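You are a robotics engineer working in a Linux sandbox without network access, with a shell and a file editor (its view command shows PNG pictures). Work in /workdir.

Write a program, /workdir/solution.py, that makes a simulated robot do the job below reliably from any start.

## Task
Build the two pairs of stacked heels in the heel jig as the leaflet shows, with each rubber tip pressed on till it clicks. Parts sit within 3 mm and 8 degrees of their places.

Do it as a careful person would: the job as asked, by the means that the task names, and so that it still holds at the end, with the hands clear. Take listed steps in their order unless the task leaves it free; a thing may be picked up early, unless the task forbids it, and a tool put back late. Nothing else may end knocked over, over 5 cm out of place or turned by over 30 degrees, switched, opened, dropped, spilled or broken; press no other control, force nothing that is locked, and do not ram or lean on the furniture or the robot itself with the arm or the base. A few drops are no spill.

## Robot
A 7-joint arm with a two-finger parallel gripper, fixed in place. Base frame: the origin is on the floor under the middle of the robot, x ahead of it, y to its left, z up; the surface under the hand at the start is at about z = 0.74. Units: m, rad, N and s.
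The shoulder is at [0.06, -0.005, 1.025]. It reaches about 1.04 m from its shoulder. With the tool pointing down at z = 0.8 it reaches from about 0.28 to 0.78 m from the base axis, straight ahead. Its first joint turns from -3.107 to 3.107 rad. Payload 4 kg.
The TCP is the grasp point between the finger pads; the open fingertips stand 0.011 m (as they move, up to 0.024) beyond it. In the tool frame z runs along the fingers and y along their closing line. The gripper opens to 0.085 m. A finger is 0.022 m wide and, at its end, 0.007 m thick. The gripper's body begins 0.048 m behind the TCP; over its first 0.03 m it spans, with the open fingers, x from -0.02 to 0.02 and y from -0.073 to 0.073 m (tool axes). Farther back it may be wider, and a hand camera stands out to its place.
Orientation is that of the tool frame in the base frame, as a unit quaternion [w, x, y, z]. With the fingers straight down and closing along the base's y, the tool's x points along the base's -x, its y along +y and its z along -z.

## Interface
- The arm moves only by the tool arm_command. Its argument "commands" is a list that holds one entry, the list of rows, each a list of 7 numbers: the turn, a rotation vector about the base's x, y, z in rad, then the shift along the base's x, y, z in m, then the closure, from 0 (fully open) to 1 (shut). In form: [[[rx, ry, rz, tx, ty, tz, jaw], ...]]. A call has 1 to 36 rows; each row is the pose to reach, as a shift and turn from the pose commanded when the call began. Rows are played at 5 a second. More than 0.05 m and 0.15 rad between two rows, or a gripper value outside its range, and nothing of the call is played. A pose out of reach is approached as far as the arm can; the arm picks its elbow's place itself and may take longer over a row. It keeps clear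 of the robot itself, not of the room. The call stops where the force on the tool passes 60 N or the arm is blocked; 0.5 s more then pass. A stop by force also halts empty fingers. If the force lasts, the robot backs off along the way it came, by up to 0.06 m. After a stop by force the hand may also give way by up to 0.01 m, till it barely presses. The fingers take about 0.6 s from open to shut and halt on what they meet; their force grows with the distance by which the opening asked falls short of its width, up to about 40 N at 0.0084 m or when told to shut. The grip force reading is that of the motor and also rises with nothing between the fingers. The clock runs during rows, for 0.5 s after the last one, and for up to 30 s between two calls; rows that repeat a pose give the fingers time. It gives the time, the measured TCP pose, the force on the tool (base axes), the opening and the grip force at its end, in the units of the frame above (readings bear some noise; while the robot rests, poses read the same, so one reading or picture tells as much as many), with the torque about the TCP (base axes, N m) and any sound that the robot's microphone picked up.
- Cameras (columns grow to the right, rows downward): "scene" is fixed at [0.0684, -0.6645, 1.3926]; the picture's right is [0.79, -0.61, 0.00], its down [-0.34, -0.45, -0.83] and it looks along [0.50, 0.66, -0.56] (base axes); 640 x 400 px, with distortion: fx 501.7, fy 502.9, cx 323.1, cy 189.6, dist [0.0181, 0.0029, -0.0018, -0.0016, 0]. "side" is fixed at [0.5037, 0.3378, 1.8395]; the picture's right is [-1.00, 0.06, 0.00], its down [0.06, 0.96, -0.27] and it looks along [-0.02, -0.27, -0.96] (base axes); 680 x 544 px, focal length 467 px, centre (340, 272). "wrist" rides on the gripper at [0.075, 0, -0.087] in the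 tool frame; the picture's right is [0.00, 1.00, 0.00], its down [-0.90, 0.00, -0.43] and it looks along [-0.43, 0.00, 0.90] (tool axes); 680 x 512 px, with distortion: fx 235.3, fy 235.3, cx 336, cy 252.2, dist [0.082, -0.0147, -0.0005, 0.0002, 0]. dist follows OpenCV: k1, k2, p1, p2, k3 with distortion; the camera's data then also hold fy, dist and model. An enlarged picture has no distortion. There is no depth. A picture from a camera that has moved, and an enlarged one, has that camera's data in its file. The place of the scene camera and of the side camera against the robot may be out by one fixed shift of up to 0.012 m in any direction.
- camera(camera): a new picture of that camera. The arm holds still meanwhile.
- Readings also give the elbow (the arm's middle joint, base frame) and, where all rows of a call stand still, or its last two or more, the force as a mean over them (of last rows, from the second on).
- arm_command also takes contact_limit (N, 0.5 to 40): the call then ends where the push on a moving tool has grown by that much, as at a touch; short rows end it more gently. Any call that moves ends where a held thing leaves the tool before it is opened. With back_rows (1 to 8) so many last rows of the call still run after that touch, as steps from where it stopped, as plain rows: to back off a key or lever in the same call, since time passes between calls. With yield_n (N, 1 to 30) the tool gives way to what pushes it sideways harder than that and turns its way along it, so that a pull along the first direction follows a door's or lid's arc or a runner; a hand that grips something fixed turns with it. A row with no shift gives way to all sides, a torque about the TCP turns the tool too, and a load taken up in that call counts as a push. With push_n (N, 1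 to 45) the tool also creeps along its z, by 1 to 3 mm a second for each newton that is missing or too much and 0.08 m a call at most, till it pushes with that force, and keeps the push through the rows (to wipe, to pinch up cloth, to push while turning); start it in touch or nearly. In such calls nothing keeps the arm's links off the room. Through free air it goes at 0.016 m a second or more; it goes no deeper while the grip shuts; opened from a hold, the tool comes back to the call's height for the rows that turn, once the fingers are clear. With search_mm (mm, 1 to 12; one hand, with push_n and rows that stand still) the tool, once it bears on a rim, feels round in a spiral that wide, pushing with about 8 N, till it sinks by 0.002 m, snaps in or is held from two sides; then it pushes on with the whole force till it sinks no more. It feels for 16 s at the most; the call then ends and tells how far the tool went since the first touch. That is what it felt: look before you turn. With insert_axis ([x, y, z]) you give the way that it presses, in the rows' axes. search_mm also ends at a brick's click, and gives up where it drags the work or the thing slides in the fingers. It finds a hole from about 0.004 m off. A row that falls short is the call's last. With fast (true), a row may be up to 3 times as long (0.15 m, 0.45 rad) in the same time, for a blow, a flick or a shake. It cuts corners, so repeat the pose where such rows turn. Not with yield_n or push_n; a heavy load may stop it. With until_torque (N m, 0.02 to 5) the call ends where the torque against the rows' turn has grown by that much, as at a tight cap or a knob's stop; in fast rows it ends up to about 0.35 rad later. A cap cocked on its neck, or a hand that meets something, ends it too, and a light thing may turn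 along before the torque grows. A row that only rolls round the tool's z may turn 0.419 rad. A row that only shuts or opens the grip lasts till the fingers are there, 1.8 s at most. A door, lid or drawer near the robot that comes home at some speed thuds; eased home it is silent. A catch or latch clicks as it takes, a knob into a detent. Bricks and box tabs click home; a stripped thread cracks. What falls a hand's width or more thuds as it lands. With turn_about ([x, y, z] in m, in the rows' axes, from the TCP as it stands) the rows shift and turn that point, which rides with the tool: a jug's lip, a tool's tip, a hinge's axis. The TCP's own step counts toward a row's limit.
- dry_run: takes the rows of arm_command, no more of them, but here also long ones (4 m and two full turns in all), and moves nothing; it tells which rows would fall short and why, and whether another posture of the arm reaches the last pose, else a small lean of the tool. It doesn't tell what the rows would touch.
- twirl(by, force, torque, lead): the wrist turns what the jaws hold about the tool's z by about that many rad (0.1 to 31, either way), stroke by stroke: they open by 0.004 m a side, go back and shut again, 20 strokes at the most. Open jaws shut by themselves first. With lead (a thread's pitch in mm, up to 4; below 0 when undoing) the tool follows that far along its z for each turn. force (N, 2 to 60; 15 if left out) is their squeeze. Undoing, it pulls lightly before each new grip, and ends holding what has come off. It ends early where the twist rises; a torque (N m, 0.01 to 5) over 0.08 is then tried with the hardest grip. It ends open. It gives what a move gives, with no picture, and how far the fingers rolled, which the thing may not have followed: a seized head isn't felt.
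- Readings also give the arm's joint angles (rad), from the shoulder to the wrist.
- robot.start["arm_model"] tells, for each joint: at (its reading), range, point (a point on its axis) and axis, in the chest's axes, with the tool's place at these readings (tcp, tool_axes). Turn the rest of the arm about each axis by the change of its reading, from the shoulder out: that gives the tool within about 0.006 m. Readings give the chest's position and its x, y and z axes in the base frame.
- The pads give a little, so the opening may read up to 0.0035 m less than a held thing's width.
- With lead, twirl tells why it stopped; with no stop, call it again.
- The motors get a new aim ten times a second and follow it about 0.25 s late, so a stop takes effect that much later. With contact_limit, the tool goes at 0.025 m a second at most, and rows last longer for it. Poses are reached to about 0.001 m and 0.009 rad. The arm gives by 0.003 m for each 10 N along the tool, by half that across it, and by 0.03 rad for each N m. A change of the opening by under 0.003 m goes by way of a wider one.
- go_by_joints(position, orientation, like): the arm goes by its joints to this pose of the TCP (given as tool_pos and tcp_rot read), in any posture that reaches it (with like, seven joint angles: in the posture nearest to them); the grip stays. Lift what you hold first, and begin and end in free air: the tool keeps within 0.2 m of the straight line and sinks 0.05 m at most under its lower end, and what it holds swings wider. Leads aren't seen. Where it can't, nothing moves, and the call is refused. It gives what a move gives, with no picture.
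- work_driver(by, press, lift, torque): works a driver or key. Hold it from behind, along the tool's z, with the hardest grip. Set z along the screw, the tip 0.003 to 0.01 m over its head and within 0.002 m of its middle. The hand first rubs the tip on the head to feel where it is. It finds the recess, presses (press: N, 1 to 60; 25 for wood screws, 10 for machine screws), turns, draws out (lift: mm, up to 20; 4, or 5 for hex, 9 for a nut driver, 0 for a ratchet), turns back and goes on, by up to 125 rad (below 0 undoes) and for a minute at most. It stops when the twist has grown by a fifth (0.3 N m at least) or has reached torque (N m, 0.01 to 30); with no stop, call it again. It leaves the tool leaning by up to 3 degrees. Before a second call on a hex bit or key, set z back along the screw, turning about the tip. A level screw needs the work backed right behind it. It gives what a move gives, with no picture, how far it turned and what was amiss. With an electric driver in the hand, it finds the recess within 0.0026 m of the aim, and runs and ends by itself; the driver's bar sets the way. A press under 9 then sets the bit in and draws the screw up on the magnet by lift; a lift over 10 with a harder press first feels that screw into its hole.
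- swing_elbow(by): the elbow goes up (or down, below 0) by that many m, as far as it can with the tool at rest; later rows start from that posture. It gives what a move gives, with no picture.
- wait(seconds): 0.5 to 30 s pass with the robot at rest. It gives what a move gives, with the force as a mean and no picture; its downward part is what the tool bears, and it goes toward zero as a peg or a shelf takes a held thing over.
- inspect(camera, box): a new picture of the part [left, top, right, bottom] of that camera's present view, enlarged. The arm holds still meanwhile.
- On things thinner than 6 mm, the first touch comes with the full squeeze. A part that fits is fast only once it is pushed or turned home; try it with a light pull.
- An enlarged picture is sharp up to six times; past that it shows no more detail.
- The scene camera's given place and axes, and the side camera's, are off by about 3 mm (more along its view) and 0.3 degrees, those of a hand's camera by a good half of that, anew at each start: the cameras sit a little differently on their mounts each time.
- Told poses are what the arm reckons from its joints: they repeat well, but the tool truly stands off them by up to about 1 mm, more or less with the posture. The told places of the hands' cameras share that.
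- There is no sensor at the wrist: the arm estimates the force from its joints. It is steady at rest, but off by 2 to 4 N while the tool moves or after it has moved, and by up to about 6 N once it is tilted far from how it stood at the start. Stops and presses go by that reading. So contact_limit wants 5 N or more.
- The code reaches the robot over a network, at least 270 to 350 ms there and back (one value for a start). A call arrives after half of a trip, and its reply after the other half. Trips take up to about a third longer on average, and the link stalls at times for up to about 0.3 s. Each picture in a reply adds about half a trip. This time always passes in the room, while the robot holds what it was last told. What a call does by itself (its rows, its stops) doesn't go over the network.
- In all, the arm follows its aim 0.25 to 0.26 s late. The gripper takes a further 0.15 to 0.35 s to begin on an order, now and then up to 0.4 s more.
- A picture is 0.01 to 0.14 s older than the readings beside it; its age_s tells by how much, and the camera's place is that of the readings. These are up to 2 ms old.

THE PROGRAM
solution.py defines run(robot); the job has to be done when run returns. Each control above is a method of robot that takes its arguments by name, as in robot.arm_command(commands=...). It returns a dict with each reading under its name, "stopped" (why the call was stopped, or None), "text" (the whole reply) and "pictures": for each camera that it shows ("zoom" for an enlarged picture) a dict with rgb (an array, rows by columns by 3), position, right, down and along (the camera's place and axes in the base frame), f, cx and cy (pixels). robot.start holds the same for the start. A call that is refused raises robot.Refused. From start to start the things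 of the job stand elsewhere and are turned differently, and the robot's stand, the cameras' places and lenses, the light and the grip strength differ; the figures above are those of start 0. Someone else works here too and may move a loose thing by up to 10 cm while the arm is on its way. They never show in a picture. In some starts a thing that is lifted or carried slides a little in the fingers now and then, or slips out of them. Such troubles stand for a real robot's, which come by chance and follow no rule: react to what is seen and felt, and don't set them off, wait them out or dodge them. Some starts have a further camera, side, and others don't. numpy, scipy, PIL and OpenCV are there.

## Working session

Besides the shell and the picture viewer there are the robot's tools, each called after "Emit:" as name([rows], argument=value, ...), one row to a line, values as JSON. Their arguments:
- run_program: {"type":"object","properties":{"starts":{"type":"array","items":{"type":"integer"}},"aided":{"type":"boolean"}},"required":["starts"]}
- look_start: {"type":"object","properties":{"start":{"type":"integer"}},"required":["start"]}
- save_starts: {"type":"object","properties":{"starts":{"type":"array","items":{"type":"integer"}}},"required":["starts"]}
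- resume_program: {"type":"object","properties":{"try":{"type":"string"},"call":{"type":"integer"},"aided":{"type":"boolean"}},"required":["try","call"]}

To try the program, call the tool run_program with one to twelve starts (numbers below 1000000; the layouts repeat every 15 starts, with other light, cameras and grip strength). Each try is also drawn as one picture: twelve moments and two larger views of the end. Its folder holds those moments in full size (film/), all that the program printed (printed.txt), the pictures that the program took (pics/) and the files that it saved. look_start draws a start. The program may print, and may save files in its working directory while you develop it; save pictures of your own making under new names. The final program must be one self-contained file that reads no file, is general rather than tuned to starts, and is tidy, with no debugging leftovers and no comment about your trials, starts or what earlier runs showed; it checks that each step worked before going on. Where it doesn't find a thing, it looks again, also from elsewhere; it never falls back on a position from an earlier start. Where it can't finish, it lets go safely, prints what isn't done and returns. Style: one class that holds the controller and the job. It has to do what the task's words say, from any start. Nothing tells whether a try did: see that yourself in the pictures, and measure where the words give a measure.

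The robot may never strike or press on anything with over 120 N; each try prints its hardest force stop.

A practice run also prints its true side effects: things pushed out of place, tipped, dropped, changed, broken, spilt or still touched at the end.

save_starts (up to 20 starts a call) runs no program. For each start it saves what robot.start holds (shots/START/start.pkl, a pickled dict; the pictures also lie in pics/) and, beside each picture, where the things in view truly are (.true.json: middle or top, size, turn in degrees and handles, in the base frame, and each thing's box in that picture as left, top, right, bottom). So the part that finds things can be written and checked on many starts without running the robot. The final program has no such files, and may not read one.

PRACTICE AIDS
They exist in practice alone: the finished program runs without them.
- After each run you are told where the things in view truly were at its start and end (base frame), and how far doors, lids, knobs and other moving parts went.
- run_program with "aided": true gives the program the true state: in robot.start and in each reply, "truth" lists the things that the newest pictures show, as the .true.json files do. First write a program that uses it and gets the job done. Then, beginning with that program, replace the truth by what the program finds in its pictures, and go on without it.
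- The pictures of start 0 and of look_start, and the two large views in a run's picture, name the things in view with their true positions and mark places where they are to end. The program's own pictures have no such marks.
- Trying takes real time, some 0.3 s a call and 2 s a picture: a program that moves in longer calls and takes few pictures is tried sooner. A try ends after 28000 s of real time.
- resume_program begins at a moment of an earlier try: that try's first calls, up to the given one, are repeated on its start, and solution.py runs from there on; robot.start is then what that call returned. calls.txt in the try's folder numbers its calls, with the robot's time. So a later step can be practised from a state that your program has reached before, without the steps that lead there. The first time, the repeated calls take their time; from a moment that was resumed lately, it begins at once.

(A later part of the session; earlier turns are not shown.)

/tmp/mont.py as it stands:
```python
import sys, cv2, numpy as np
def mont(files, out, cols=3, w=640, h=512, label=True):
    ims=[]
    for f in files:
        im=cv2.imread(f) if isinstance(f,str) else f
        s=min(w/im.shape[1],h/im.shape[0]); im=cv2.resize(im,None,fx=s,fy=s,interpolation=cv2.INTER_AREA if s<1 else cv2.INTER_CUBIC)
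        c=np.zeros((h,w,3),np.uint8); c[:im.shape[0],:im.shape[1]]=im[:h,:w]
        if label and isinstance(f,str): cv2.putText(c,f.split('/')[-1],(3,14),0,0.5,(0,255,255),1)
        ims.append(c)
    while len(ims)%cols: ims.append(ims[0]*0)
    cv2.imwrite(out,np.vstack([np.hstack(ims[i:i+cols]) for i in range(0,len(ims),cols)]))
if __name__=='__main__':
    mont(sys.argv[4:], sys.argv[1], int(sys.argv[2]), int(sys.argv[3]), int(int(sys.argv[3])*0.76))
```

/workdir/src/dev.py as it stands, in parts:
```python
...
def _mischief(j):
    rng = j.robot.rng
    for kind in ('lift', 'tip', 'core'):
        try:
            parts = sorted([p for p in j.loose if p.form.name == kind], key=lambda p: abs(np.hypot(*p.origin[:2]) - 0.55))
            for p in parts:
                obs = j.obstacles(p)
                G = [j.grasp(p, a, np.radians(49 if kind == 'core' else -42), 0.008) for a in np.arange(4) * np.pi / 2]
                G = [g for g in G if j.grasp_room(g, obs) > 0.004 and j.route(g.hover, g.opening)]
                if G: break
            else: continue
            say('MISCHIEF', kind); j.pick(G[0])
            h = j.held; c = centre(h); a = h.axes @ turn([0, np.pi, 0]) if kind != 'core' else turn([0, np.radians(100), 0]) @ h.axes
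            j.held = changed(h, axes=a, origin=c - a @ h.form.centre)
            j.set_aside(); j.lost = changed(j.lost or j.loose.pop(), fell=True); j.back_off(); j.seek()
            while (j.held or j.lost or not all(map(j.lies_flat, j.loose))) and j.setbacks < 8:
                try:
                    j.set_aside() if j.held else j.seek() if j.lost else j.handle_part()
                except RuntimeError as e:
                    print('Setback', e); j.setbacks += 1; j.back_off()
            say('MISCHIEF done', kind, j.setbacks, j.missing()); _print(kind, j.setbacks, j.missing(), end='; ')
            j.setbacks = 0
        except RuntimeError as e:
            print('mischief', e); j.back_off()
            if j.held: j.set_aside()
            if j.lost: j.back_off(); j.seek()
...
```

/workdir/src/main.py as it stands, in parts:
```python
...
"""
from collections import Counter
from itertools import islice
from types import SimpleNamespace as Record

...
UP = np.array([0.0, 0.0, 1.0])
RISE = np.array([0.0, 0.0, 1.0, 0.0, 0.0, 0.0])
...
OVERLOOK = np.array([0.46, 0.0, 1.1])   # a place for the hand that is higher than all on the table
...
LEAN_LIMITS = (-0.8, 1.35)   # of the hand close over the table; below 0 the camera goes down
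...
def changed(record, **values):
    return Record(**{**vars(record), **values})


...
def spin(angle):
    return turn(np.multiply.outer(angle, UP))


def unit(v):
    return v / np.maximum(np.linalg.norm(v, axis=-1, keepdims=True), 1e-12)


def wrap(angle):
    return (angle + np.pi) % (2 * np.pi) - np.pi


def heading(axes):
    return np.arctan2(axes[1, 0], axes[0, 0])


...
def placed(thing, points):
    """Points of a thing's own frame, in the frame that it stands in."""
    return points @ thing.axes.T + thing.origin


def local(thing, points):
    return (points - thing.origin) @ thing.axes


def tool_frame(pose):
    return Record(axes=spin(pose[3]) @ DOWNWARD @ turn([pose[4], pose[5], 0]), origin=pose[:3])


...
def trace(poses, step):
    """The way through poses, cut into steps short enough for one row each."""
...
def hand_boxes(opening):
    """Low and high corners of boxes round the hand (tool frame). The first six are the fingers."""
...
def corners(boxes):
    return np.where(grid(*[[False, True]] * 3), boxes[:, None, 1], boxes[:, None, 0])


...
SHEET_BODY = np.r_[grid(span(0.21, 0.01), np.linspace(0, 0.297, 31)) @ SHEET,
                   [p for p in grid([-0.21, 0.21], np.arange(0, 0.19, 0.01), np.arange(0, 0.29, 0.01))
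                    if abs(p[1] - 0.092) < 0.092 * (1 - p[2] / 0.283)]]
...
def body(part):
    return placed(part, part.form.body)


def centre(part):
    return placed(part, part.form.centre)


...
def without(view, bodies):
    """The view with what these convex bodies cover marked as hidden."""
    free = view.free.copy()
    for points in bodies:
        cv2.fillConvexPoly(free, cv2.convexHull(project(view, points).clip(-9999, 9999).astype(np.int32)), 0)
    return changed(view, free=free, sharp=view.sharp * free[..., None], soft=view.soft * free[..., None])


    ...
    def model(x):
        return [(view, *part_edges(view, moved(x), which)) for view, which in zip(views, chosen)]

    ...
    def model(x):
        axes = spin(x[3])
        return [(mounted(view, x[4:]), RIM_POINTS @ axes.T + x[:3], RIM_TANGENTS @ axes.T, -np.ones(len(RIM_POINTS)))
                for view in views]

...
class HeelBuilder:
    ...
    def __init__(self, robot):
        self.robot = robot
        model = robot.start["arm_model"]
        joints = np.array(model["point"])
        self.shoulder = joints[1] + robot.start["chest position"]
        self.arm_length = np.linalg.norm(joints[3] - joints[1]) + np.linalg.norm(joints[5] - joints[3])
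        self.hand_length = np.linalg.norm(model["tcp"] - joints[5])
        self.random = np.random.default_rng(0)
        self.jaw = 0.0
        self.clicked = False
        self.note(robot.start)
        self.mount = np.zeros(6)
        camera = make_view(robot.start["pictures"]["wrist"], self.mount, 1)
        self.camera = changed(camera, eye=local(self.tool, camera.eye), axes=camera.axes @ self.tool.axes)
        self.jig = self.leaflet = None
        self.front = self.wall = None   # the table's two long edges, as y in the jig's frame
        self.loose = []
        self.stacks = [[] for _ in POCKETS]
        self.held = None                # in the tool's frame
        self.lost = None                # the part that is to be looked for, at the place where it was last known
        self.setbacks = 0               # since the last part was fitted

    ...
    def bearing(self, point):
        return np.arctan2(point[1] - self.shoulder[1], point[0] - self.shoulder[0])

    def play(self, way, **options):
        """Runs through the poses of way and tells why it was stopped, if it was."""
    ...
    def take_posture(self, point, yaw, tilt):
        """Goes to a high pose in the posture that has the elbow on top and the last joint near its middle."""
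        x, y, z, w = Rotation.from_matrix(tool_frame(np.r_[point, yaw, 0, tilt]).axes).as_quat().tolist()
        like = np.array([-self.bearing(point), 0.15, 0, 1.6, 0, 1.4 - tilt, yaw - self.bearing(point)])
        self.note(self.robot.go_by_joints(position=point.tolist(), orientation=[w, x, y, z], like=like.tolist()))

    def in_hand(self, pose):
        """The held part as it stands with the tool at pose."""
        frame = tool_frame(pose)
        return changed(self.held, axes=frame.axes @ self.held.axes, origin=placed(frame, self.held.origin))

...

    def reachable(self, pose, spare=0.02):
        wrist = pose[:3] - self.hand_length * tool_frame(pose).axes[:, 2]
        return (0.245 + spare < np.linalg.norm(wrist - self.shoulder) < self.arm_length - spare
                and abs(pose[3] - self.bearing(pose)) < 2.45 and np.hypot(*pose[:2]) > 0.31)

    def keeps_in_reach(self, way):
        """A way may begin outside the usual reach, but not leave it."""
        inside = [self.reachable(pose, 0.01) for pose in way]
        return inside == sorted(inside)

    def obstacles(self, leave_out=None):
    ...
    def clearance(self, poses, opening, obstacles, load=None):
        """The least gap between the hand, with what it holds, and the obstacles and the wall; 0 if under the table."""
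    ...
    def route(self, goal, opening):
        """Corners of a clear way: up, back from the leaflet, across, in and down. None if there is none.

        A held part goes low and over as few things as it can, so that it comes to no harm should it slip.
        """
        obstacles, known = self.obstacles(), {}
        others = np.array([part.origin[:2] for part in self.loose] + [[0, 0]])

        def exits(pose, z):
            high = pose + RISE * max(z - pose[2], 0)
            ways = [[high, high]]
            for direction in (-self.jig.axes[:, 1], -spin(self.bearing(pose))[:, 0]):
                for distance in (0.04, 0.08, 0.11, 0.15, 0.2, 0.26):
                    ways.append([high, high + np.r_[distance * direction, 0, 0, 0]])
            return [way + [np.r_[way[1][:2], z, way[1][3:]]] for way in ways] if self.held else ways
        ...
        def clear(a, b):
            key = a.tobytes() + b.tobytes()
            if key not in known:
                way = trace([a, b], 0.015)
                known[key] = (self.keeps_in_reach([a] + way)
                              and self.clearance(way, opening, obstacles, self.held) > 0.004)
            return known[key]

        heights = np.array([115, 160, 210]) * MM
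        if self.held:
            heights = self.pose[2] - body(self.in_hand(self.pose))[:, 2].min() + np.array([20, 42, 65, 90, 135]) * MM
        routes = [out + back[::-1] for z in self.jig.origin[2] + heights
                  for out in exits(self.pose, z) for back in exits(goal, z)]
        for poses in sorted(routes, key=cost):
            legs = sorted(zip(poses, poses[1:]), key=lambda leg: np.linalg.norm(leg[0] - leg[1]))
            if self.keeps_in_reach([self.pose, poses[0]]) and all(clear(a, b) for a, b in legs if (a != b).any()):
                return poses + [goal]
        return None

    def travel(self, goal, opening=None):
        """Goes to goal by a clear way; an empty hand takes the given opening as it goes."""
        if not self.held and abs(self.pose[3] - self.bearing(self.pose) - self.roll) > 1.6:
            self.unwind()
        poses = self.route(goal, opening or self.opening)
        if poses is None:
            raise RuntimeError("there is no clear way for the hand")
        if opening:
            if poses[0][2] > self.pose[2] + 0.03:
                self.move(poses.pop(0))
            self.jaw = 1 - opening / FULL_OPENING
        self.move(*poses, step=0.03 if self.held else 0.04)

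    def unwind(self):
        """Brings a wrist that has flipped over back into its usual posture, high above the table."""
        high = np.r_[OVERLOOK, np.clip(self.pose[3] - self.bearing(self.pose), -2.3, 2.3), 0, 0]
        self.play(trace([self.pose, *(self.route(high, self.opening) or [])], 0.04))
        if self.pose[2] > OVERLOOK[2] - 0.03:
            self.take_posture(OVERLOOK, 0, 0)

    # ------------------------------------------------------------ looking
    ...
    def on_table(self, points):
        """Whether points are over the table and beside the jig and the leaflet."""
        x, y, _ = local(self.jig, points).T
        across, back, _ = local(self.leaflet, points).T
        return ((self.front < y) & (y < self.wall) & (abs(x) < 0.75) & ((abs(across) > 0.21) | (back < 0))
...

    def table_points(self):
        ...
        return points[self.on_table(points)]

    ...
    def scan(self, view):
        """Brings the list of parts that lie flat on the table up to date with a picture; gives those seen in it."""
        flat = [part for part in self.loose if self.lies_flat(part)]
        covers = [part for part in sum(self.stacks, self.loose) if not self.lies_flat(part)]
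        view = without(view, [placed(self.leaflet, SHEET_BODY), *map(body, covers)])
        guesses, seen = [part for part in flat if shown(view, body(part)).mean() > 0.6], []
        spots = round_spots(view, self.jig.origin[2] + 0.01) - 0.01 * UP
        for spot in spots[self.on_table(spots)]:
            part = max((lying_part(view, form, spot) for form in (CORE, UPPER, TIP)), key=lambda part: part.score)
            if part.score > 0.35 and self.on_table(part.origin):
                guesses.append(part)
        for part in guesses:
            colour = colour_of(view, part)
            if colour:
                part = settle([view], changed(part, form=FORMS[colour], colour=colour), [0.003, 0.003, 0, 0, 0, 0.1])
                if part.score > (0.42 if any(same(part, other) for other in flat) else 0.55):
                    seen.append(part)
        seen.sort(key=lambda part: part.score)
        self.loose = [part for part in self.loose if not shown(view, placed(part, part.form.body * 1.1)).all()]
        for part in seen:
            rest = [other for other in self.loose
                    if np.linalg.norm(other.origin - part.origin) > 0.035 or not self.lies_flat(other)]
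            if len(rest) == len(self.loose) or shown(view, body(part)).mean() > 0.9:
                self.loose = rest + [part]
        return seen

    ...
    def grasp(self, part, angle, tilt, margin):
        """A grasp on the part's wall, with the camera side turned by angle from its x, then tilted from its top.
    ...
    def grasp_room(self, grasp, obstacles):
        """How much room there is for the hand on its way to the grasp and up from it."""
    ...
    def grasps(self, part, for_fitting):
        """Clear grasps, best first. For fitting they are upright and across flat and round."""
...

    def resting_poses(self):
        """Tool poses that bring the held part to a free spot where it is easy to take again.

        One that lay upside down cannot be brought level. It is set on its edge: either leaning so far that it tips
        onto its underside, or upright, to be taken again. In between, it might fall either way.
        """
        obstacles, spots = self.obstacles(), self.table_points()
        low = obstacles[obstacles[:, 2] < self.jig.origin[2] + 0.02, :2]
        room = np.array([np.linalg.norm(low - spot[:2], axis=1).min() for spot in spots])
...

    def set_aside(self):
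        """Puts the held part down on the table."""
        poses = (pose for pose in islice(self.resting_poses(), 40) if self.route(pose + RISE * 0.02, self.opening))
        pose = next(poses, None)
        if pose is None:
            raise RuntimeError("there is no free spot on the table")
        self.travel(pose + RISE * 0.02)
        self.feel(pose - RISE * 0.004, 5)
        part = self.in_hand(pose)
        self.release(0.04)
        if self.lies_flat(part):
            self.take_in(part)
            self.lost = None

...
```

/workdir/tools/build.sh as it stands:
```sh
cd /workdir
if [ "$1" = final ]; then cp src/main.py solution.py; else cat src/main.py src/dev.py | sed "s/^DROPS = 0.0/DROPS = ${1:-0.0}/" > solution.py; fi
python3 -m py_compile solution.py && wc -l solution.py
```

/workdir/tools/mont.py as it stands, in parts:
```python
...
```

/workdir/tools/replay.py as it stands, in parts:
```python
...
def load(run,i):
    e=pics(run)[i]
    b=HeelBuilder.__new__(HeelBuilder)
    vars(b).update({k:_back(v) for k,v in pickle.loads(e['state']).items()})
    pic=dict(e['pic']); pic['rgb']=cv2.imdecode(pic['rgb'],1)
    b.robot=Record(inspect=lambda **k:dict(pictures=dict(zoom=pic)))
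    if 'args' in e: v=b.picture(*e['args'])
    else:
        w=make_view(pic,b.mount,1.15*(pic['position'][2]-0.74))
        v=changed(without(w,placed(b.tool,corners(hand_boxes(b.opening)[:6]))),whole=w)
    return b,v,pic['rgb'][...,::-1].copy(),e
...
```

```bash
cd /workdir && python3 - <<'EOF'
import re
p='src/main.py'; s=open(p).read()
def rep(a,b,n=1):
    global s
    assert s.count(a)==n,(s.count(a),a)
    s=s.replace(a,b)
rep("from collections import Counter\n","from collections import Counter\nfrom contextlib import suppress\n")
rep('''        self.arm_length = np.linalg.norm(joints[3] - joints[1]) + np.linalg.norm(joints[5] - joints[3])
        self.hand_length = np.linalg.norm(model["tcp"] - joints[5])
''','''        self.links = np.linalg.norm(np.diff([*joints[1::2], model["tcp"]], axis=0), axis=1)
''')
rep('''    def reachable(self, pose, spare=0.02):
        wrist = pose[:3] - self.hand_length * tool_frame(pose).axes[:, 2]
        return (0.245 + spare < np.linalg.norm(wrist - self.shoulder) < self.arm_length - spare
                and abs(pose[3] - self.bearing(pose)) < 2.45 and np.hypot(*pose[:2]) > 0.31)

    def keeps_in_reach(self, way):
        """A way may begin outside the usual reach, but not leave it."""
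        inside = [self.reachable(pose, 0.01) for pose in way]
        return inside == sorted(inside)
''','''    def reach_left(self, pose):
        """How far a pose lies inside the reach of the arm with its elbow on top. A radian counts as 0.2 m."""
        upper_arm, forearm, hand = self.links
        fingers = tool_frame(pose).axes[:, 2]
        wrist = pose[:3] - hand * fingers
        r = np.linalg.norm(wrist - self.shoulder)
        dip = (np.arccos(np.clip((r * r + forearm ** 2 - upper_arm ** 2) / (2 * r * forearm), -1, 1))
               - np.arcsin((wrist[2] - self.shoulder[2]) / r))
        bend = np.arccos(np.clip(fingers @ spin(self.bearing(wrist)) @ [np.cos(dip), 0, -np.sin(dip)], -1, 1))
        return min(r - 0.245, upper_arm + forearm - r, np.hypot(*pose[:2]) - 0.29,
                   0.2 * (2.02 - bend), 0.2 * (2.55 - abs(pose[3] - self.bearing(pose))))

    def reachable(self, pose, spare=0.02):
        return self.reach_left(pose) > spare
''')
rep('''        obstacles, known = self.obstacles(), {}
''','''        obstacles, known, spare = self.obstacles(), {}, min(0.01, self.reach_left(self.pose) - 0.002)
''')
rep('''                known[key] = (self.keeps_in_reach([a] + way)
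''','''                known[key] = (all(self.reachable(pose, spare) for pose in way)
''')
rep('''            if self.keeps_in_reach([self.pose, poses[0]]) and all(clear(a, b) for a, b in legs if (a != b).any()):
''','''            if self.reachable(poses[0], spare) and all(clear(a, b) for a, b in legs if (a != b).any()):
''')
rep('''        if not self.held and abs(self.pose[3] - self.bearing(self.pose) - self.roll) > 1.6:
            self.unwind()
''','''        if not self.held and self.flipped():
            self.unwind()
''')
rep('''    def unwind(self):
        """Brings a wrist that has flipped over back into its usual posture, high above the table."""
        high = np.r_[OVERLOOK, np.clip(self.pose[3] - self.bearing(self.pose), -2.3, 2.3), 0, 0]
        self.play(trace([self.pose, *(self.route(high, self.opening) or [])], 0.04))
        if self.pose[2] > OVERLOOK[2] - 0.03:
            self.take_posture(OVERLOOK, 0, 0)
''','''    def flipped(self):
        return abs(self.pose[3] - self.bearing(self.pose) - self.roll) > 1.6

    def unwind(self):
        """Turns a wrist that has flipped over back, high above the table and while it is nearly straight."""
        high = np.r_[OVERLOOK, np.clip(self.pose[3] - self.bearing(self.pose), -2.3, 2.3), 0, 0]
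        self.play(trace([self.pose, *(self.route(high, self.opening) or [])], 0.04))
        for ahead, up, tilt in ((0.06, 0.16, 1.2), (0.09, 0.1, 0.8), (0.09, 0.3, 1.4), (0, 0, 0)):
            if self.flipped() and self.pose[2] > OVERLOOK[2] - 0.03:
                with suppress(self.robot.Refused):
                    self.take_posture(OVERLOOK + [ahead, 0, up], 0, tilt)
                    self.take_posture(OVERLOOK, 0, 0)
''')
old=s[s.index('    def resting_poses(self):'):s.index('    def set_aside(self):')]
new='''    def resting_leans(self):
        """Leans of the hand at which the held part can be let go on the table, best first.

        One that lay upside down cannot be brought level. It is set on its edge: either leaning so far that it tips
        onto its underside, or upright on its flat, to be taken again. Failing both, it goes back on its top.
        """
        tilt = np.arctan2(self.held.axes[0, 2], -self.held.axes[2, 2])
        for lean in np.clip(tilt, *LEAN_LIMITS) * np.r_[np.linspace(1, 0.5, 11), 0.3, 0]:
            pose = np.r_[0, 0, 0, 0, 0, lean]
            part, palm = self.in_hand(pose), placed(tool_frame(pose), corners(hand_boxes(self.opening)[6:]))
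            stands = abs(tilt - lean) > 1.6 and part.axes[2, 1] < -0.97
            if (stands or abs(tilt - lean) < 1.27) and palm[..., 2].min() > body(part)[:, 2].min() + 0.002:
                yield lean
        yield np.clip(wrap(tilt - np.pi), LEAN_LIMITS[0], 1.0)

    def easy_to_take(self, part, obstacles):
        """Whether a part that is let go like this can be grasped again: for turning over, or else for fitting."""
        if part.axes[2, 2] < -0.8:
            return self.grasp_room(self.grasp(part, np.pi / 2, np.radians(137.5), 0.008), obstacles) > 0.005
        origin = np.r_[centre(part)[:2], self.jig.origin[2]]
        return bool(self.grasps(changed(part, axes=spin(heading(part.axes)), origin=origin), True))

    def resting_poses(self):
        """Tool poses that bring the held part to a free spot where it is easy to take again."""
        obstacles, spots = self.obstacles(), self.table_points()
        low = obstacles[obstacles[:, 2] < self.jig.origin[2] + 0.02, :2]
        room = np.array([np.linalg.norm(low - spot[:2], axis=1).min() for spot in spots])
        room = np.minimum(room, local(self.jig, spots)[:, 1] - self.front - 0.01)
        for lean in self.resting_leans():
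            on_edge = abs(self.in_hand(np.r_[0, 0, 0, 0, 0, lean]).axes[2, 2]) < 0.88
            cost = (np.linalg.norm(spots - self.pose[:3], axis=1) + 10 * np.maximum(0.06 - room, 0)
                    + 10 * on_edge * np.maximum(0.09 - room, 0) + 0.02 * self.setbacks * self.random.random(len(spots)))
            for spot in spots[[i for i in cost.argsort() if room[i] > 0.036]]:
                if not self.reachable(np.r_[spot + 0.11 * UP, self.bearing(spot), 0, 0]):
                    continue
                for swing in (0, 0.6, -0.6, 1.2, -1.2, 1.8, -1.8, 2.3, -2.3):
                    pose = np.r_[0, 0, 0, self.bearing(spot) + swing, 0, lean]
                    part = self.in_hand(pose)
                    pose[:3] = spot - np.r_[centre(part)[:2], body(part)[:, 2].min()]
                    if (self.reachable(pose) and self.reachable(pose + RISE * 0.14)
                            and self.clearance([pose], self.opening + 0.016, obstacles) > 0.004
                            and self.easy_to_take(self.in_hand(pose), obstacles)):
                        yield pose

'''
s=s.replace(old,new)
rep('''        view = without(view, [placed(self.leaflet, SHEET_BODY), *map(body, covers)])
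''','''        view = without(view, [placed(self.leaflet, SHEET_BODY), *map(body, covers)])
''')
rep('''        for spot in spots[self.on_table(spots)]:
''','''        for spot in spots[self.on_table(spots) & (unit(view.eye - spots)[:, 2] > 0.45)]:
''')
open(p,'w').write(s)
EOF
awk 'length>120' src/main.py; grep -n "keeps_in_reach\|arm_length\|hand_length" src/main.py tools/*.py
```

```text
(no output)
```

```bash
cd /workdir && python3 - <<'EOF'
p='src/main.py'; s=open(p).read()
a='''        yield np.clip(wrap(tilt - np.pi), LEAN_LIMITS[0], 1.0)
'''
b='''        if abs(tilt) > 2:
            yield np.clip(wrap(tilt - np.pi), *LEAN_LIMITS)
'''
assert a in s
open(p,'w').write(s.replace(a,b))
p='tools/replay.py'; s=open(p).read()
if 'links' not in s:
    s=s.replace("    pic=dict(e['pic'])","    if not hasattr(b,'links'): b.links=np.array([0.4208,0.3144,b.hand_length])\n    pic=dict(e['pic'])")
    open(p,'w').write(s)
EOF
export OMP_NUM_THREADS=1; (python3 /tmp/t11.py 1 012_start4 012_start1 012_start10 > /tmp/a1.txt 2>&1 &  python3 /tmp/t11.py 2 012_start14 012_start2 012_start7 > /tmp/a2.txt 2>&1; wait); cat /tmp/a1.txt /tmp/a2.txt
```

```text
012_start4 orange [ 0.13 -0.1   0.  ] 1.5s ang 180 tilt 138 oh 24 rest 0.4s [ 0.63 -0.37  0.76 -0.58  0.    1.15] tilt 72
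012_start4 orange [ 0.14 -0.12  0.  ] 1.8s ang 270 tilt 138 oh 33 rest 0.4s [ 0.63 -0.37  0.77 -0.58  0.    1.22] tilt 68
012_start4 orange [ 0.13 -0.12  0.  ] 1.7s ang 270 tilt 138 oh 33 rest 0.5s [ 0.63 -0.37  0.77 -0.58  0.    1.22] tilt 68
012_start4 rubber [ 0.24 -0.06  0.  ] 1.6s ang 180 tilt 138 oh 22 rest 0.2s [ 0.46 -0.3   0.76 -0.01  0.    1.15] tilt 72
012_start4 rubber [ 0.02 -0.13  0.  ] 1.8s ang 270 tilt 162 oh 37 rest 0.2s [ 0.47 -0.05  0.77  1.08  0.   -0.31] tilt 180
012_start4 rubber [ 0.23 -0.1   0.  ] 1.6s ang 270 tilt 150 oh 32 rest 0.3s [ 0.49 -0.27  0.77  1.74  0.   -0.52] tilt 180
012_start1 orange [ 0.06 -0.08  0.  ] 1.1s ang 270 tilt 138 oh 33 rest 0.4s [ 0.58 -0.23  0.77  0.21  0.    1.22] tilt 68
012_start1 orange [ 0.21 -0.15  0.  ] 1.2s ang 270 tilt 138 oh 33 rest 0.3s [ 0.55 -0.26  0.77  0.14  0.    1.22] tilt 68
012_start1 orange [-0.02 -0.14  0.  ] 1.6s ang 270 tilt 138 oh 33 rest 0.3s [0.46 0.07 0.77 1.43 0.   1.22] tilt 68
012_start1 rubber [ 0.18 -0.1   0.  ] 2.0s ang 270 tilt 162 oh 37 rest 0.2s [ 0.47 -0.11  0.77  0.92  0.   -0.31] tilt 180
012_start1 rubber [ 0.17 -0.1   0.  ] 1.9s ang 270 tilt 138 oh 30 rest 0.2s [ 0.45 -0.2   0.77  0.79  0.    1.22] tilt 68
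012_start1 rubber [ 0.13 -0.14  0.  ] 1.3s ang 165 tilt 138 oh 32 rest 0.3s [ 0.45 -0.2   0.77  0.79  0.    1.22] tilt 68
012_start10 cream [-0.15 -0.14  0.  ] 1.7s ang 90 tilt 138 oh 17 rest 0.3s [0.59 0.27 0.76 0.48 0.   0.74] tilt 95
012_start10 cream [-0.25 -0.09  0.  ] 1.5s ang 0 tilt 138 oh 24 rest 0.3s [0.6  0.29 0.76 0.49 0.   1.15] tilt 72
012_start10 cream [ 0.2  -0.11  0.  ] 1.5s ang 90 tilt 138 oh 17 rest 0.3s [ 0.5  -0.22  0.76 -0.47  0.    0.74] tilt 95
012_start10 rubber [-0.24 -0.09  0.  ] 1.6s ang 90 tilt 150 oh 18 rest 0.2s [0.57 0.28 0.76 0.52 0.   1.01] tilt 92
012_start10 rubber [ 0.08 -0.13  0.  ] 1.8s ang 180 tilt 138 oh 22 rest 0.2s [ 0.49 -0.1   0.76  1.03  0.    1.15] tilt 72
012_start10 rubber [-0.14 -0.08  0.  ] 1.2s ang 180 tilt 162 oh 28 rest 0.2s [ 0.53  0.15  0.77  2.61  0.   -0.31] tilt 180
Traceback (most recent call last):
  File "/tmp/t11.py", line 7, in <module>
    for i in (idx[4],idx[-3]):
              ~~~^^^
IndexError: list index out of range
```

```bash
cd /workdir && sed -i 's/except RuntimeError as e:/except (RuntimeError, j.robot.Refused) as e:/' src/dev.py && sh tools/build.sh -1
```

```text
1336 solution.py
```

Emit:
run_program(starts=[15,22,27,24,18,26], aided=true)

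```text
start 15: the program ran to its end; ended at 1007 s after 311 calls; force stops 0; side effects: none; picture: runs/015_start15/film.png
truly, at the start (base frame, m): red heel core middle [0.483, 0.289, 0.767], turned 153.0 degrees; cream heel lift middle [0.499, 0.2, 0.744], turned -90.0 degrees; brown heel lift middle [0.479, 0.017, 0.744], turned -33.0 degrees; red heel core middle [0.782, -0.341, 0.767], turned 163.0 degrees; cream heel lift middle [0.451, -0.068, 0.744], turned -25.0 degrees; brown heel lift middle [0.543, 0.104, 0.744], turned -150.0 degrees; black heel core middle [0.597, -0.264, 0.767], turned -99.0 degrees; orange heel lift middle [0.468, 0.11, 0.744], turned -175.0 degrees; grey heel lift middle [0.505, -0.312, 0.744], turned 74.0 degrees; black heel core middle [0.583, 0.468, 0.767], turned -87.0 degrees; orange heel lift middle [0.5, -0.156, 0.744], turned 127.0 degrees; grey heel lift middle [0.718, 0.283, 0.744], turned 43.0 degrees; rubber heel tip middle [0.625, 0.345, 0.744], turned -130.0 degrees; rubber heel tip middle [0.554, -0.383, 0.744], turned -14.0 degrees; rubber heel tip middle [0.491, 0.431, 0.744], turned 2.0 degrees; rubber heel tip middle [0.563, 0.002, 0.744], turned 35.0 degrees
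truly, at the end (base frame, m): red heel core middle [0.487, 0.311, 0.767], turned -109.0 degrees; cream heel lift middle [0.499, 0.2, 0.744], turned -90.0 degrees; brown heel lift middle [0.479, 0.017, 0.744], turned -33.0 degrees; red heel core middle [0.782, -0.341, 0.767], turned 163.0 degrees; cream heel lift middle [0.451, -0.068, 0.744], turned -25.0 degrees; brown heel lift middle [0.593, 0.25, 0.744], turned 13.0 degrees; black heel core middle [0.597, -0.264, 0.767], turned -99.0 degrees; orange heel lift middle [0.468, 0.11, 0.744], turned -175.0 degrees; grey heel lift middle [0.505, -0.312, 0.744], turned 74.0 degrees; black heel core middle [0.583, 0.468, 0.767], turned -87.0 degrees; orange heel lift middle [0.5, -0.156, 0.744], turned 127.0 degrees; grey heel lift middle [0.718, 0.283, 0.744], turned 43.0 degrees; rubber heel tip middle [0.625, 0.345, 0.744], turned -130.0 degrees; rubber heel tip middle [0.554, -0.383, 0.744], turned -14.0 degrees; rubber heel tip middle [0.484, 0.398, 0.744], turned 98.0 degrees; rubber heel tip middle [0.563, 0.002, 0.744], turned 35.0 degrees
lift 8 ['brown']; tip 2 []; core 1 []; stacks [0, 0, 0, 0] drops 0 said 5 Not done: heel 4 from the left lacks its black cor

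start 22: the program ran to its end; ended at 260 s after 94 calls; force stops 0; side effects: none; picture: runs/015_start22/film.png
truly, at the start (base frame, m): red heel core middle [0.642, 0.363, 0.767], turned -83.0 degrees; cream heel lift middle [0.466, 0.54, 0.744], turned 62.0 degrees; brown heel lift middle [0.539, -0.254, 0.744], turned -111.0 degrees; red heel core middle [0.744, -0.281, 0.767], turned -36.0 degrees; cream heel lift middle [0.624, -0.189, 0.744], turned 167.0 degrees; brown heel lift middle [0.499, 0.392, 0.744], turned 55.0 degrees; black heel core middle [0.571, -0.108, 0.767], turned -88.0 degrees; orange heel lift middle [0.747, 0.44, 0.744], turned 39.0 degrees; grey heel lift middle [0.541, -0.365, 0.744], turned -63.0 degrees; black heel core middle [0.611, 0.448, 0.767], turned 148.0 degrees; orange heel lift middle [0.493, -0.028, 0.744], turned -36.0 degrees; grey heel lift middle [0.446, 0.265, 0.744], turned 1.0 degrees; rubber heel tip middle [0.444, 0.143, 0.744], turned 112.0 degrees; rubber heel tip middle [0.747, -0.178, 0.744], turned -22.0 degrees; rubber heel tip middle [0.535, 0.2, 0.744], turned 27.0 degrees; rubber heel tip middle [0.533, 0.088, 0.744], turned 86.0 degrees
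truly, at the end (base frame, m): red heel core middle [0.642, 0.363, 0.767], turned -83.0 degrees; cream heel lift middle [0.466, 0.54, 0.744], turned 62.0 degrees; brown heel lift middle [0.539, -0.254, 0.744], turned -111.0 degrees; red heel core middle [0.744, -0.281, 0.767], turned -36.0 degrees; cream heel lift middle [0.624, -0.189, 0.744], turned 167.0 degrees; brown heel lift middle [0.499, 0.392, 0.744], turned 55.0 degrees; black heel core middle [0.546, -0.115, 0.767], turned -124.0 degrees; orange heel lift middle [0.747, 0.44, 0.744], turned 39.0 degrees; grey heel lift middle [0.541, -0.365, 0.744], turned -63.0 degrees; black heel core middle [0.611, 0.448, 0.767], turned 148.0 degrees; orange heel lift middle [0.493, -0.028, 0.744], turned -36.0 degrees; grey heel lift middle [0.446, 0.265, 0.744], turned 1.0 degrees; rubber heel tip middle [0.444, 0.143, 0.744], turned 112.0 degrees; rubber heel tip middle [0.747, -0.178, 0.744], turned -22.0 degrees; rubber heel tip middle [0.535, 0.2, 0.744], turned 27.0 degrees; rubber heel tip middle [0.545, 0.146, 0.744], turned 80.0 degrees
core 1 []; stacks [0, 0, 0, 0] drops 0 said 6 Not done: heel 4 from the left lacks its black cor

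start 27: the program ran to its end; ended at 1050 s after 335 calls; force stops 0; side effects: none; picture: runs/015_start27/film.png
truly, at the start (base frame, m): red heel core middle [0.726, 0.297, 0.767], turned -85.0 degrees; cream heel lift middle [0.492, 0.463, 0.744], turned -73.0 degrees; brown heel lift middle [0.456, -0.318, 0.744], turned 179.0 degrees; red heel core middle [0.607, -0.245, 0.767], turned 91.0 degrees; cream heel lift middle [0.699, -0.308, 0.744], turned -139.0 degrees; brown heel lift middle [0.447, -0.089, 0.744], turned -101.0 degrees; black heel core middle [0.561, -0.408, 0.767], turned -57.0 degrees; orange heel lift middle [0.449, 0.228, 0.744], turned -33.0 degrees; grey heel lift middle [0.581, -0.325, 0.744], turned 63.0 degrees; black heel core middle [0.449, 0.321, 0.767], turned 93.0 degrees; orange heel lift middle [0.47, -0.179, 0.744], turned 171.0 degrees; grey heel lift middle [0.523, 0.318, 0.744], turned -100.0 degrees; rubber heel tip middle [0.577, 0.245, 0.744], turned -52.0 degrees; rubber heel tip middle [0.407, -0.005, 0.744], turned -9.0 degrees; rubber heel tip middle [0.46, 0.116, 0.744], turned -139.0 degrees; rubber heel tip middle [0.49, 0.032, 0.744], turned -134.0 degrees
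truly, at the end (base frame, m): red heel core middle [0.726, 0.297, 0.767], turned -85.0 degrees; cream heel lift middle [0.492, 0.463, 0.744], turned -73.0 degrees; brown heel lift middle [0.496, -0.29, 0.744], turned -89.0 degrees; red heel core middle [0.607, -0.245, 0.767], turned 91.0 degrees; cream heel lift middle [0.699, -0.308, 0.744], turned -139.0 degrees; brown heel lift middle [0.447, -0.089, 0.744], turned -101.0 degrees; black heel core middle [0.561, -0.408, 0.767], turned -57.0 degrees; orange heel lift middle [0.449, 0.228, 0.744], turned -33.0 degrees; grey heel lift middle [0.581, -0.325, 0.744], turned 63.0 degrees; black heel core middle [0.438, 0.325, 0.767], turned 75.0 degrees; orange heel lift middle [0.47, -0.179, 0.744], turned 171.0 degrees; grey heel lift middle [0.523, 0.318, 0.744], turned -100.0 degrees; rubber heel tip middle [0.577, 0.245, 0.744], turned -52.0 degrees; rubber heel tip middle [0.407, -0.005, 0.744], turned -9.0 degrees; rubber heel tip middle [0.46, 0.116, 0.744], turned -139.0 degrees; rubber heel tip middle [0.614, 0.393, 0.744], turned -20.0 degrees
lift 3 ['cream']; tip 8 []; core 2 []; stacks [0, 0, 0, 0] drops 0 said 6 Not done: heel 4 from the left lacks its black cor

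start 24: the program ran to its end; ended at 364 s after 124 calls; force stops 0; side effects: none; picture: runs/015_start24/film.png
truly, at the start (base frame, m): red heel core middle [0.582, 0.513, 0.767], turned -87.0 degrees; cream heel lift middle [0.743, 0.46, 0.744], turned -110.0 degrees; brown heel lift middle [0.584, -0.361, 0.744], turned -142.0 degrees; red heel core middle [0.604, -0.196, 0.767], turned -122.0 degrees; cream heel lift middle [0.428, -0.324, 0.744], turned -41.0 degrees; brown heel lift middle [0.649, 0.312, 0.744], turned -111.0 degrees; black heel core middle [0.739, -0.259, 0.767], turned -63.0 degrees; orange heel lift middle [0.47, 0.264, 0.744], turned -5.0 degrees; grey heel lift middle [0.471, -0.152, 0.744], turned -109.0 degrees; black heel core middle [0.47, 0.149, 0.767], turned 99.0 degrees; orange heel lift middle [0.464, -0.049, 0.744], turned -46.0 degrees; grey heel lift middle [0.499, 0.502, 0.744], turned 1.0 degrees; rubber heel tip middle [0.455, 0.028, 0.744], turned -102.0 degrees; rubber heel tip middle [0.547, -0.077, 0.744], turned 5.0 degrees; rubber heel tip middle [0.558, 0.371, 0.744], turned -96.0 degrees; rubber heel tip middle [0.552, 0.203, 0.744], turned -77.0 degrees
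truly, at the end (base frame, m): red heel core middle [0.582, 0.513, 0.767], turned -87.0 degrees; cream heel lift middle [0.743, 0.46, 0.744], turned -110.0 degrees; brown heel lift middle [0.584, -0.361, 0.744], turned -142.0 degrees; red heel core middle [0.604, -0.196, 0.767], turned -122.0 degrees; cream heel lift middle [0.428, -0.324, 0.744], turned -41.0 degrees; brown heel lift middle [0.649, 0.312, 0.744], turned -111.0 degrees; black heel core middle [0.739, -0.259, 0.767], turned -63.0 degrees; orange heel lift middle [0.534, 0.31, 0.744], turned -5.0 degrees; grey heel lift middle [0.471, -0.152, 0.744], turned -109.0 degrees; black heel core middle [0.489, 0.153, 0.767], turned 58.0 degrees; orange heel lift middle [0.464, -0.049, 0.744], turned -46.0 degrees; grey heel lift middle [0.499, 0.502, 0.744], turned 1.0 degrees; rubber heel tip middle [0.497, -0.256, 0.744], turned 96.0 degrees; rubber heel tip middle [0.547, -0.077, 0.744], turned 5.0 degrees; rubber heel tip middle [0.558, 0.371, 0.744], turned -96.0 degrees; rubber heel tip middle [0.552, 0.203, 0.744], turned -77.0 degrees
tip 1 []; core 1 []; stacks [0, 0, 0, 0] drops 0 said 5 Not done: heel 4 from the left lacks its black cor

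start 18: the program ran to its end; ended at 412 s after 142 calls; force stops 0; side effects: none; picture: runs/015_start18/film.png
truly, at the start (base frame, m): red heel core middle [0.641, 0.392, 0.767], turned -9.0 degrees; cream heel lift middle [0.546, 0.352, 0.744], turned 114.0 degrees; brown heel lift middle [0.428, 0.07, 0.744], turned 23.0 degrees; red heel core middle [0.542, -0.252, 0.767], turned 108.0 degrees; cream heel lift middle [0.437, -0.142, 0.744], turned 107.0 degrees; brown heel lift middle [0.4, 0.54, 0.744], turned -5.0 degrees; black heel core middle [0.664, -0.179, 0.767], turned 153.0 degrees; orange heel lift middle [0.454, 0.361, 0.744], turned 6.0 degrees; grey heel lift middle [0.378, -0.288, 0.744], turned 117.0 degrees; black heel core middle [0.555, 0.44, 0.767], turned -100.0 degrees; orange heel lift middle [0.359, -0.129, 0.744], turned -75.0 degrees; grey heel lift middle [0.483, 0.563, 0.744], turned 86.0 degrees; rubber heel tip middle [0.386, 0.175, 0.744], turned 31.0 degrees; rubber heel tip middle [0.416, -0.025, 0.744], turned -110.0 degrees; rubber heel tip middle [0.454, 0.451, 0.744], turned 38.0 degrees; rubber heel tip middle [0.571, -0.173, 0.744], turned -178.0 degrees
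truly, at the end (base frame, m): red heel core middle [0.641, 0.392, 0.767], turned -9.0 degrees; cream heel lift middle [0.546, 0.352, 0.744], turned 114.0 degrees; brown heel lift middle [0.428, 0.07, 0.744], turned 23.0 degrees; red heel core middle [0.542, -0.252, 0.767], turned 108.0 degrees; cream heel lift middle [0.437, -0.142, 0.744], turned 107.0 degrees; brown heel lift middle [0.4, 0.54, 0.744], turned -5.0 degrees; black heel core middle [0.664, -0.179, 0.767], turned 153.0 degrees; orange heel lift middle [0.417, 0.366, 0.744], turned -10.0 degrees; grey heel lift middle [0.378, -0.288, 0.744], turned 117.0 degrees; black heel core middle [0.555, 0.44, 0.767], turned -100.0 degrees; orange heel lift middle [0.359, -0.129, 0.744], turned -75.0 degrees; grey heel lift middle [0.483, 0.563, 0.744], turned 86.0 degrees; rubber heel tip middle [0.386, 0.175, 0.744], turned 31.0 degrees; rubber heel tip middle [0.416, -0.025, 0.744], turned -110.0 degrees; rubber heel tip middle [0.429, 0.461, 0.744], turned 161.0 degrees; rubber heel tip middle [0.571, -0.173, 0.744], turned -178.0 degrees
lift 2 ['rubber']; tip 1 ['rubber']; stacks [0, 0, 0, 0] drops 0 said 5 Not done: heel 4 from the left lacks its black cor

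start 26: the program ran to its end; ended at 551 s after 180 calls; force stops 0; side effects: none; picture: runs/015_start26/film.png
truly, at the start (base frame, m): red heel core middle [0.654, 0.329, 0.767], turned 83.0 degrees; cream heel lift middle [0.555, 0.266, 0.744], turned -95.0 degrees; brown heel lift middle [0.528, -0.141, 0.744], turned 54.0 degrees; red heel core middle [0.736, -0.366, 0.767], turned -27.0 degrees; cream heel lift middle [0.633, -0.334, 0.744], turned 28.0 degrees; brown heel lift middle [0.619, 0.477, 0.744], turned -76.0 degrees; black heel core middle [0.634, -0.435, 0.767], turned -70.0 degrees; orange heel lift middle [0.493, 0.41, 0.744], turned 141.0 degrees; grey heel lift middle [0.793, -0.237, 0.744], turned 114.0 degrees; black heel core middle [0.572, 0.343, 0.767], turned 90.0 degrees; orange heel lift middle [0.514, -0.037, 0.744], turned 1.0 degrees; grey heel lift middle [0.765, 0.339, 0.744], turned 114.0 degrees; rubber heel tip middle [0.485, 0.222, 0.744], turned -113.0 degrees; rubber heel tip middle [0.502, -0.267, 0.744], turned -28.0 degrees; rubber heel tip middle [0.469, 0.11, 0.744], turned -30.0 degrees; rubber heel tip middle [0.589, -0.249, 0.744], turned -173.0 degrees
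truly, at the end (base frame, m): red heel core middle [0.654, 0.329, 0.767], turned 83.0 degrees; cream heel lift middle [0.555, 0.266, 0.744], turned -95.0 degrees; brown heel lift middle [0.492, -0.141, 0.744], turned 35.0 degrees; red heel core middle [0.736, -0.366, 0.767], turned -27.0 degrees; cream heel lift middle [0.633, -0.334, 0.744], turned 28.0 degrees; brown heel lift middle [0.619, 0.477, 0.744], turned -76.0 degrees; black heel core middle [0.634, -0.435, 0.767], turned -70.0 degrees; orange heel lift middle [0.493, 0.41, 0.744], turned 141.0 degrees; grey heel lift middle [0.793, -0.237, 0.744], turned 114.0 degrees; black heel core middle [0.576, 0.385, 0.767], turned 140.0 degrees; orange heel lift middle [0.514, -0.037, 0.744], turned 1.0 degrees; grey heel lift middle [0.765, 0.339, 0.744], turned 114.0 degrees; rubber heel tip middle [0.471, 0.218, 0.744], turned 49.0 degrees; rubber heel tip middle [0.502, -0.267, 0.744], turned -28.0 degrees; rubber heel tip middle [0.469, 0.11, 0.744], turned -30.0 degrees; rubber heel tip middle [0.589, -0.249, 0.744], turned -173.0 degrees
lift 1 []; tip 2 []; core 1 []; stacks [0, 0, 0, 0] drops 0 said 4 Not done: heel 4 from the left lacks its black cor
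```

```bash
cd /workdir && for r in 015_start15 015_start27; do echo == $r; grep -n ">> pick\|take_in \[\|PRINT [Sm]\|MISCHIEF\|>> unwind\|>> survey" runs/$r/log.txt | cut -c1-215 | sed 's/ sc .* me [0-9.]*\]/]/' ; done
```

```text
== 015_start15
29:>> survey
67:MISCHIEF lift
68:>> pick grasp[[brown [0.5448 0.1027 0.7401] yaw -149.6 z [-0. -0.  1.]] ang 270 tilt -42 m 0.008 w 0.0446 pose [ 0.544   0.1041  0.7654  2.1018 -0.     -0.733 ]]
108:>> take_in [brown [0.5657 0.2432 0.7488] yaw 151.7 z [-0.012 -0.    -1.   ]]
118:>> pick grasp[[brown [0.5657 0.2432 0.7488] yaw 151.7 z [ 0.  0. -1.]] ang 270 tilt 150 m 0.008 w 0.0446 pose [ 0.5703  0.2518  0.766   1.0776  0.     -0.5236]]
122:PRINT Setback the brown lift is not where it was
145:>> take_in [brown [0.6293 0.2597 0.7484] yaw 162.7 z [-0.001 -0.016 -1.   ]]
155:>> pick grasp[[brown [0.6293 0.2597 0.7488] yaw 162.7 z [ 0.  0. -1.]] ang 270 tilt 162 m 0.008 w 0.0446 pose [ 0.6319  0.268   0.7657  1.2691  0.     -0.3054]]
188:>> take_in [brown [0.6246 0.2498 0.7488] yaw 45.6 z [-0.005 -0.007 -1.   ]]
198:>> pick grasp[[brown [0.6246 0.2498 0.7488] yaw 45.6 z [ 0.  0. -1.]] ang 270 tilt 175 m 0.008 w 0.0446 pose [ 0.6299  0.2446  0.7643 -0.7756 -0.     -0.0873]]
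231:>> take_in [brown [0.6243 0.2498 0.7487] yaw 45.8 z [-0.    -0.008 -1.   ]]
241:>> pick grasp[[brown [0.6243 0.2498 0.7488] yaw 45.8 z [ 0.  0. -1.]] ang 270 tilt 162 m 0.008 w 0.0446 pose [ 0.6305  0.2437  0.7657 -0.7707 -0.     -0.3054]]
274:>> take_in [brown [0.5938 0.2494 0.7488] yaw 12.5 z [ 0.001 -0.006 -1.   ]]
284:>> pick grasp[[brown [0.5938 0.2494 0.7488] yaw 12.5 z [ 0.  0. -1.]] ang 270 tilt 150 m 0.008 w 0.0446 pose [ 0.5959  0.2399  0.766  -1.353   0.     -0.5236]]
318:>> take_in [brown [0.593  0.2481 0.7484] yaw 12.5 z [ 0.005 -0.    -1.   ]]
328:>> pick grasp[[brown [0.593  0.2481 0.7488] yaw 12.5 z [ 0.  0. -1.]] ang 270 tilt 150 m 0.008 w 0.0446 pose [ 0.5951  0.2386  0.766  -1.3525 -0.     -0.5236]]
362:>> take_in [brown [0.5929 0.2489 0.7486] yaw 13.0 z [-0.001 -0.007 -1.   ]]
372:>> pick grasp[[brown [0.5929 0.2489 0.7488] yaw 13.0 z [ 0.  0. -1.]] ang 270 tilt 175 m 0.008 w 0.0446 pose [ 0.5946  0.2417  0.7643 -1.3431  0.     -0.0873]]
405:>> take_in [brown [0.5952 0.2643 0.7487] yaw 48.3 z [-0.001 -0.011 -1.   ]]
415:>> pick grasp[[brown [0.5952 0.2643 0.7488] yaw 48.3 z [ 0.  0. -1.]] ang 270 tilt 150 m 0.008 w 0.0446 pose [ 0.6025  0.2578  0.766  -0.7272  0.     -0.5236]]
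430:MISCHIEF done lift 8 ['brown']
431:MISCHIEF tip
432:>> pick grasp[[rubber [0.4911 0.4333 0.7401] yaw 2.1 z [0. 0. 1.]] ang 180 tilt -42 m 0.008 w 0.0448 pose [ 0.4842  0.4314  0.7654  3.1776  0.     -0.733 ]]
474:>> take_in [rubber [0.4843 0.3962 0.7484] yaw 8.5 z [-0.002 -0.007 -1.   ]]
484:>> pick grasp[[rubber [0.4843 0.3962 0.7488] yaw 8.5 z [ 0.  0. -1.]] ang 270 tilt 162 m 0.008 w 0.0427 pose [ 0.4856  0.3876  0.7659 -1.4219 -0.     -0.3054]]
518:>> take_in [rubber [0.4894 0.385  0.7484] yaw 63.9 z [-0.002 -0.009 -1.   ]]
528:>> pick grasp[[rubber [0.4894 0.385  0.7488] yaw 63.9 z [ 0.  0. -1.]] ang 270 tilt 138 m 0.0045 w 0.0427 pose [ 0.5009  0.3794  0.7653 -0.4558  0.     -0.7418]]
561:>> take_in [rubber [0.4829 0.3984 0.7408] yaw 97.6 z [-0.016 -0.008  1.   ]]
571:MISCHIEF done tip 2 []
572:MISCHIEF core
573:>> pick grasp[[red [0.4817 0.2862 0.7401] yaw 153.3 z [-0.  0.  1.]] ang 180 tilt 49 m 0.008 w 0.0525 pose [ 0.4765  0.2925  0.7779 -0.4655  0.      0.8552]]
613:>> take_in [red [0.4949 0.2851 0.7682] yaw 109.2 z [-0.218  0.962 -0.166]]
623:>> pick grasp[[red [0.4949 0.2851 0.7686] yaw 109.2 z [-0.218  0.962 -0.166]] ang 180 tilt 63 m 0.008 w 0.0525 pose [ 0.4835  0.3198  0.7722  1.7902 -0.0199 -0.6466]]
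637:>> take_in [red [0.491  0.3094 0.7402] yaw -108.9 z [-0.  0.  1.]]
640:MISCHIEF done core 1 []
== 015_start27
29:>> survey
67:MISCHIEF lift
68:>> pick grasp[[brown [ 0.4566 -0.3202  0.74  ] yaw 178.8 z [0. 0. 1.]] ang 90 tilt -42 m 0.008 w 0.0446 pose [ 0.4564 -0.3326  0.7653 -1.5923 -0.     -0.733 ]]
94:>> unwind
113:>> take_in [brown [ 0.4478 -0.3012  0.7485] yaw -95.4 z [-0.011  0.007 -1.   ]]
123:>> pick grasp[[brown [ 0.4478 -0.3012  0.7487] yaw -95.4 z [ 0.  0. -1.]] ang 180 tilt 138 m 0.008 w 0.0465 pose [ 0.4492 -0.3082  0.7647 -1.6644  0.     -0.7418]]
127:PRINT Setback the brown lift is not where it was
150:>> take_in [brown [ 0.495  -0.3203  0.7485] yaw -93.3 z [-0.022  0.004 -1.   ]]
160:>> pick grasp[[brown [ 0.495  -0.3203  0.7487] yaw -93.3 z [ 0.  0. -1.]] ang 90 tilt 150 m 0.008 w 0.0446 pose [ 0.4938 -0.3202  0.7659 -0.0582 -0.     -0.5236]]
193:>> take_in [brown [ 0.4625 -0.304   0.7603] yaw -93.1 z [ 0.996 -0.054 -0.064]]
203:>> pick grasp[[brown [ 0.4625 -0.304   0.7615] yaw -93.1 z [ 0.996 -0.054 -0.064]] ang 90 tilt 63 m 0.008 w 0.0446 pose [ 0.4843 -0.3051  0.7655 -0.0558 -0.0059 -0.5442]]
217:>> take_in [brown [ 0.4992 -0.2894  0.7401] yaw -89.7 z [-0.     0.003  1.   ]]
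220:MISCHIEF done lift 3 ['cream']
221:MISCHIEF tip
222:>> pick grasp[[rubber [0.4888 0.028  0.74  ] yaw -132.3 z [0. 0. 1.]] ang 0 tilt -42 m 0.008 w 0.0448 pose [ 0.4829  0.0239  0.7653 -2.3097 -0.     -0.733 ]]
264:>> take_in [rubber [0.6163 0.383  0.748 ] yaw 143.7 z [-0.005 -0.005 -1.   ]]
274:>> pick grasp[[rubber [0.6163 0.383  0.7487] yaw 143.7 z [ 0.  0. -1.]] ang 270 tilt 175 m 0.008 w 0.0427 pose [ 0.6206  0.389   0.7644  0.9375 -0.     -0.0873]]
307:>> take_in [rubber [0.6173 0.3696 0.7482] yaw 54.6 z [ 0.001 -0.008 -1.   ]]
317:>> pick grasp[[rubber [0.6173 0.3696 0.7487] yaw 54.6 z [ 0.  0. -1.]] ang 270 tilt 175 m 0.008 w 0.0427 pose [ 0.6233  0.3653  0.7644 -0.6176  0.     -0.0873]]
350:>> take_in [rubber [0.6319 0.3542 0.748 ] yaw 53.0 z [-0.007 -0.024 -1.   ]]
360:>> pick grasp[[rubber [0.6319 0.3542 0.7487] yaw 53.0 z [ 0.  0. -1.]] ang 270 tilt 175 m 0.008 w 0.0427 pose [ 0.6378  0.3497  0.7644 -0.6457 -0.     -0.0873]]
393:>> take_in [rubber [0.6326 0.3398 0.7483] yaw 52.4 z [-0.008 -0.009 -1.   ]]
403:>> pick grasp[[rubber [0.6326 0.3398 0.7487] yaw 52.4 z [ 0.  0. -1.]] ang 270 tilt 175 m 0.008 w 0.0427 pose [ 0.6384  0.3352  0.7644 -0.6568 -0.     -0.0873]]
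436:>> take_in [rubber [0.6165 0.3238 0.7481] yaw 51.8 z [-0.004 -0.007 -1.   ]]
446:>> pick grasp[[rubber [0.6165 0.3238 0.7487] yaw 51.8 z [ 0.  0. -1.]] ang 270 tilt 175 m 0.008 w 0.0427 pose [ 0.6224  0.3193  0.7644 -0.6667  0.     -0.0873]]
479:>> take_in [rubber [0.6176 0.3245 0.7482] yaw 51.6 z [-0.011 -0.012 -1.   ]]
489:>> pick grasp[[rubber [0.6176 0.3245 0.7487] yaw 51.6 z [ 0.  0. -1.]] ang 270 tilt 175 m 0.008 w 0.0427 pose [ 0.6235  0.3199  0.7644 -0.6694 -0.     -0.0873]]
522:>> take_in [rubber [0.6324 0.3244 0.7482] yaw 51.1 z [-0.009 -0.015 -1.   ]]
532:>> pick grasp[[rubber [0.6324 0.3244 0.7487] yaw 51.1 z [ 0.  0. -1.]] ang 90 tilt 138 m 0.008 w 0.0427 pose [ 0.631   0.3255  0.7652  2.4633  0.     -0.7418]]
565:>> take_in [rubber [0.6119 0.3968 0.7602] yaw -54.2 z [ 0.811  0.584 -0.036]]
575:>> pick grasp[[rubber [0.6119 0.3968 0.7609] yaw -54.2 z [ 0.811  0.584 -0.036]] ang 90 tilt 88 m 0.008 w 0.0427 pose [ 0.6164  0.4001  0.7714  0.6241  0.0019 -0.0799]]
580:PRINT Setback there is no room beside the rubber tip
585:MISCHIEF done tip 8 []
586:MISCHIEF core
587:>> pick grasp[[black [0.4441 0.3214 0.74  ] yaw 93.3 z [0. 0. 1.]] ang 0 tilt 49 m 0.008 w 0.0525 pose [0.4478 0.314  0.7778 1.6284 0.     0.8552]]
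626:>> take_in [black [0.4369 0.3102 0.7659] yaw -92.5 z [-0.336  0.936 -0.101]]
636:>> pick grasp[[rubber [0.6121 0.397  0.7609] yaw -54.2 z [ 0.81   0.585 -0.039]] ang 90 tilt 100 m 0.008 w 0.0427 pose [0.6139 0.3982 0.7713 0.6249 0.0015 0.1355]]
669:>> take_in [rubber [0.614  0.3948 0.7402] yaw -19.9 z [-0.004  0.006  1.   ]]
679:>> pick grasp[[black [0.4369 0.3102 0.7671] yaw -92.5 z [-0.336  0.936 -0.101]] ang 0 tilt 50 m 0.008 w 0.0525 pose [ 0.4273  0.3473  0.7709  1.9289  0.0455 -0.7984]]
693:>> take_in [black [0.4322 0.3265 0.74  ] yaw 75.1 z [-0.001  0.     1.   ]]
696:MISCHIEF done core 2 []
```

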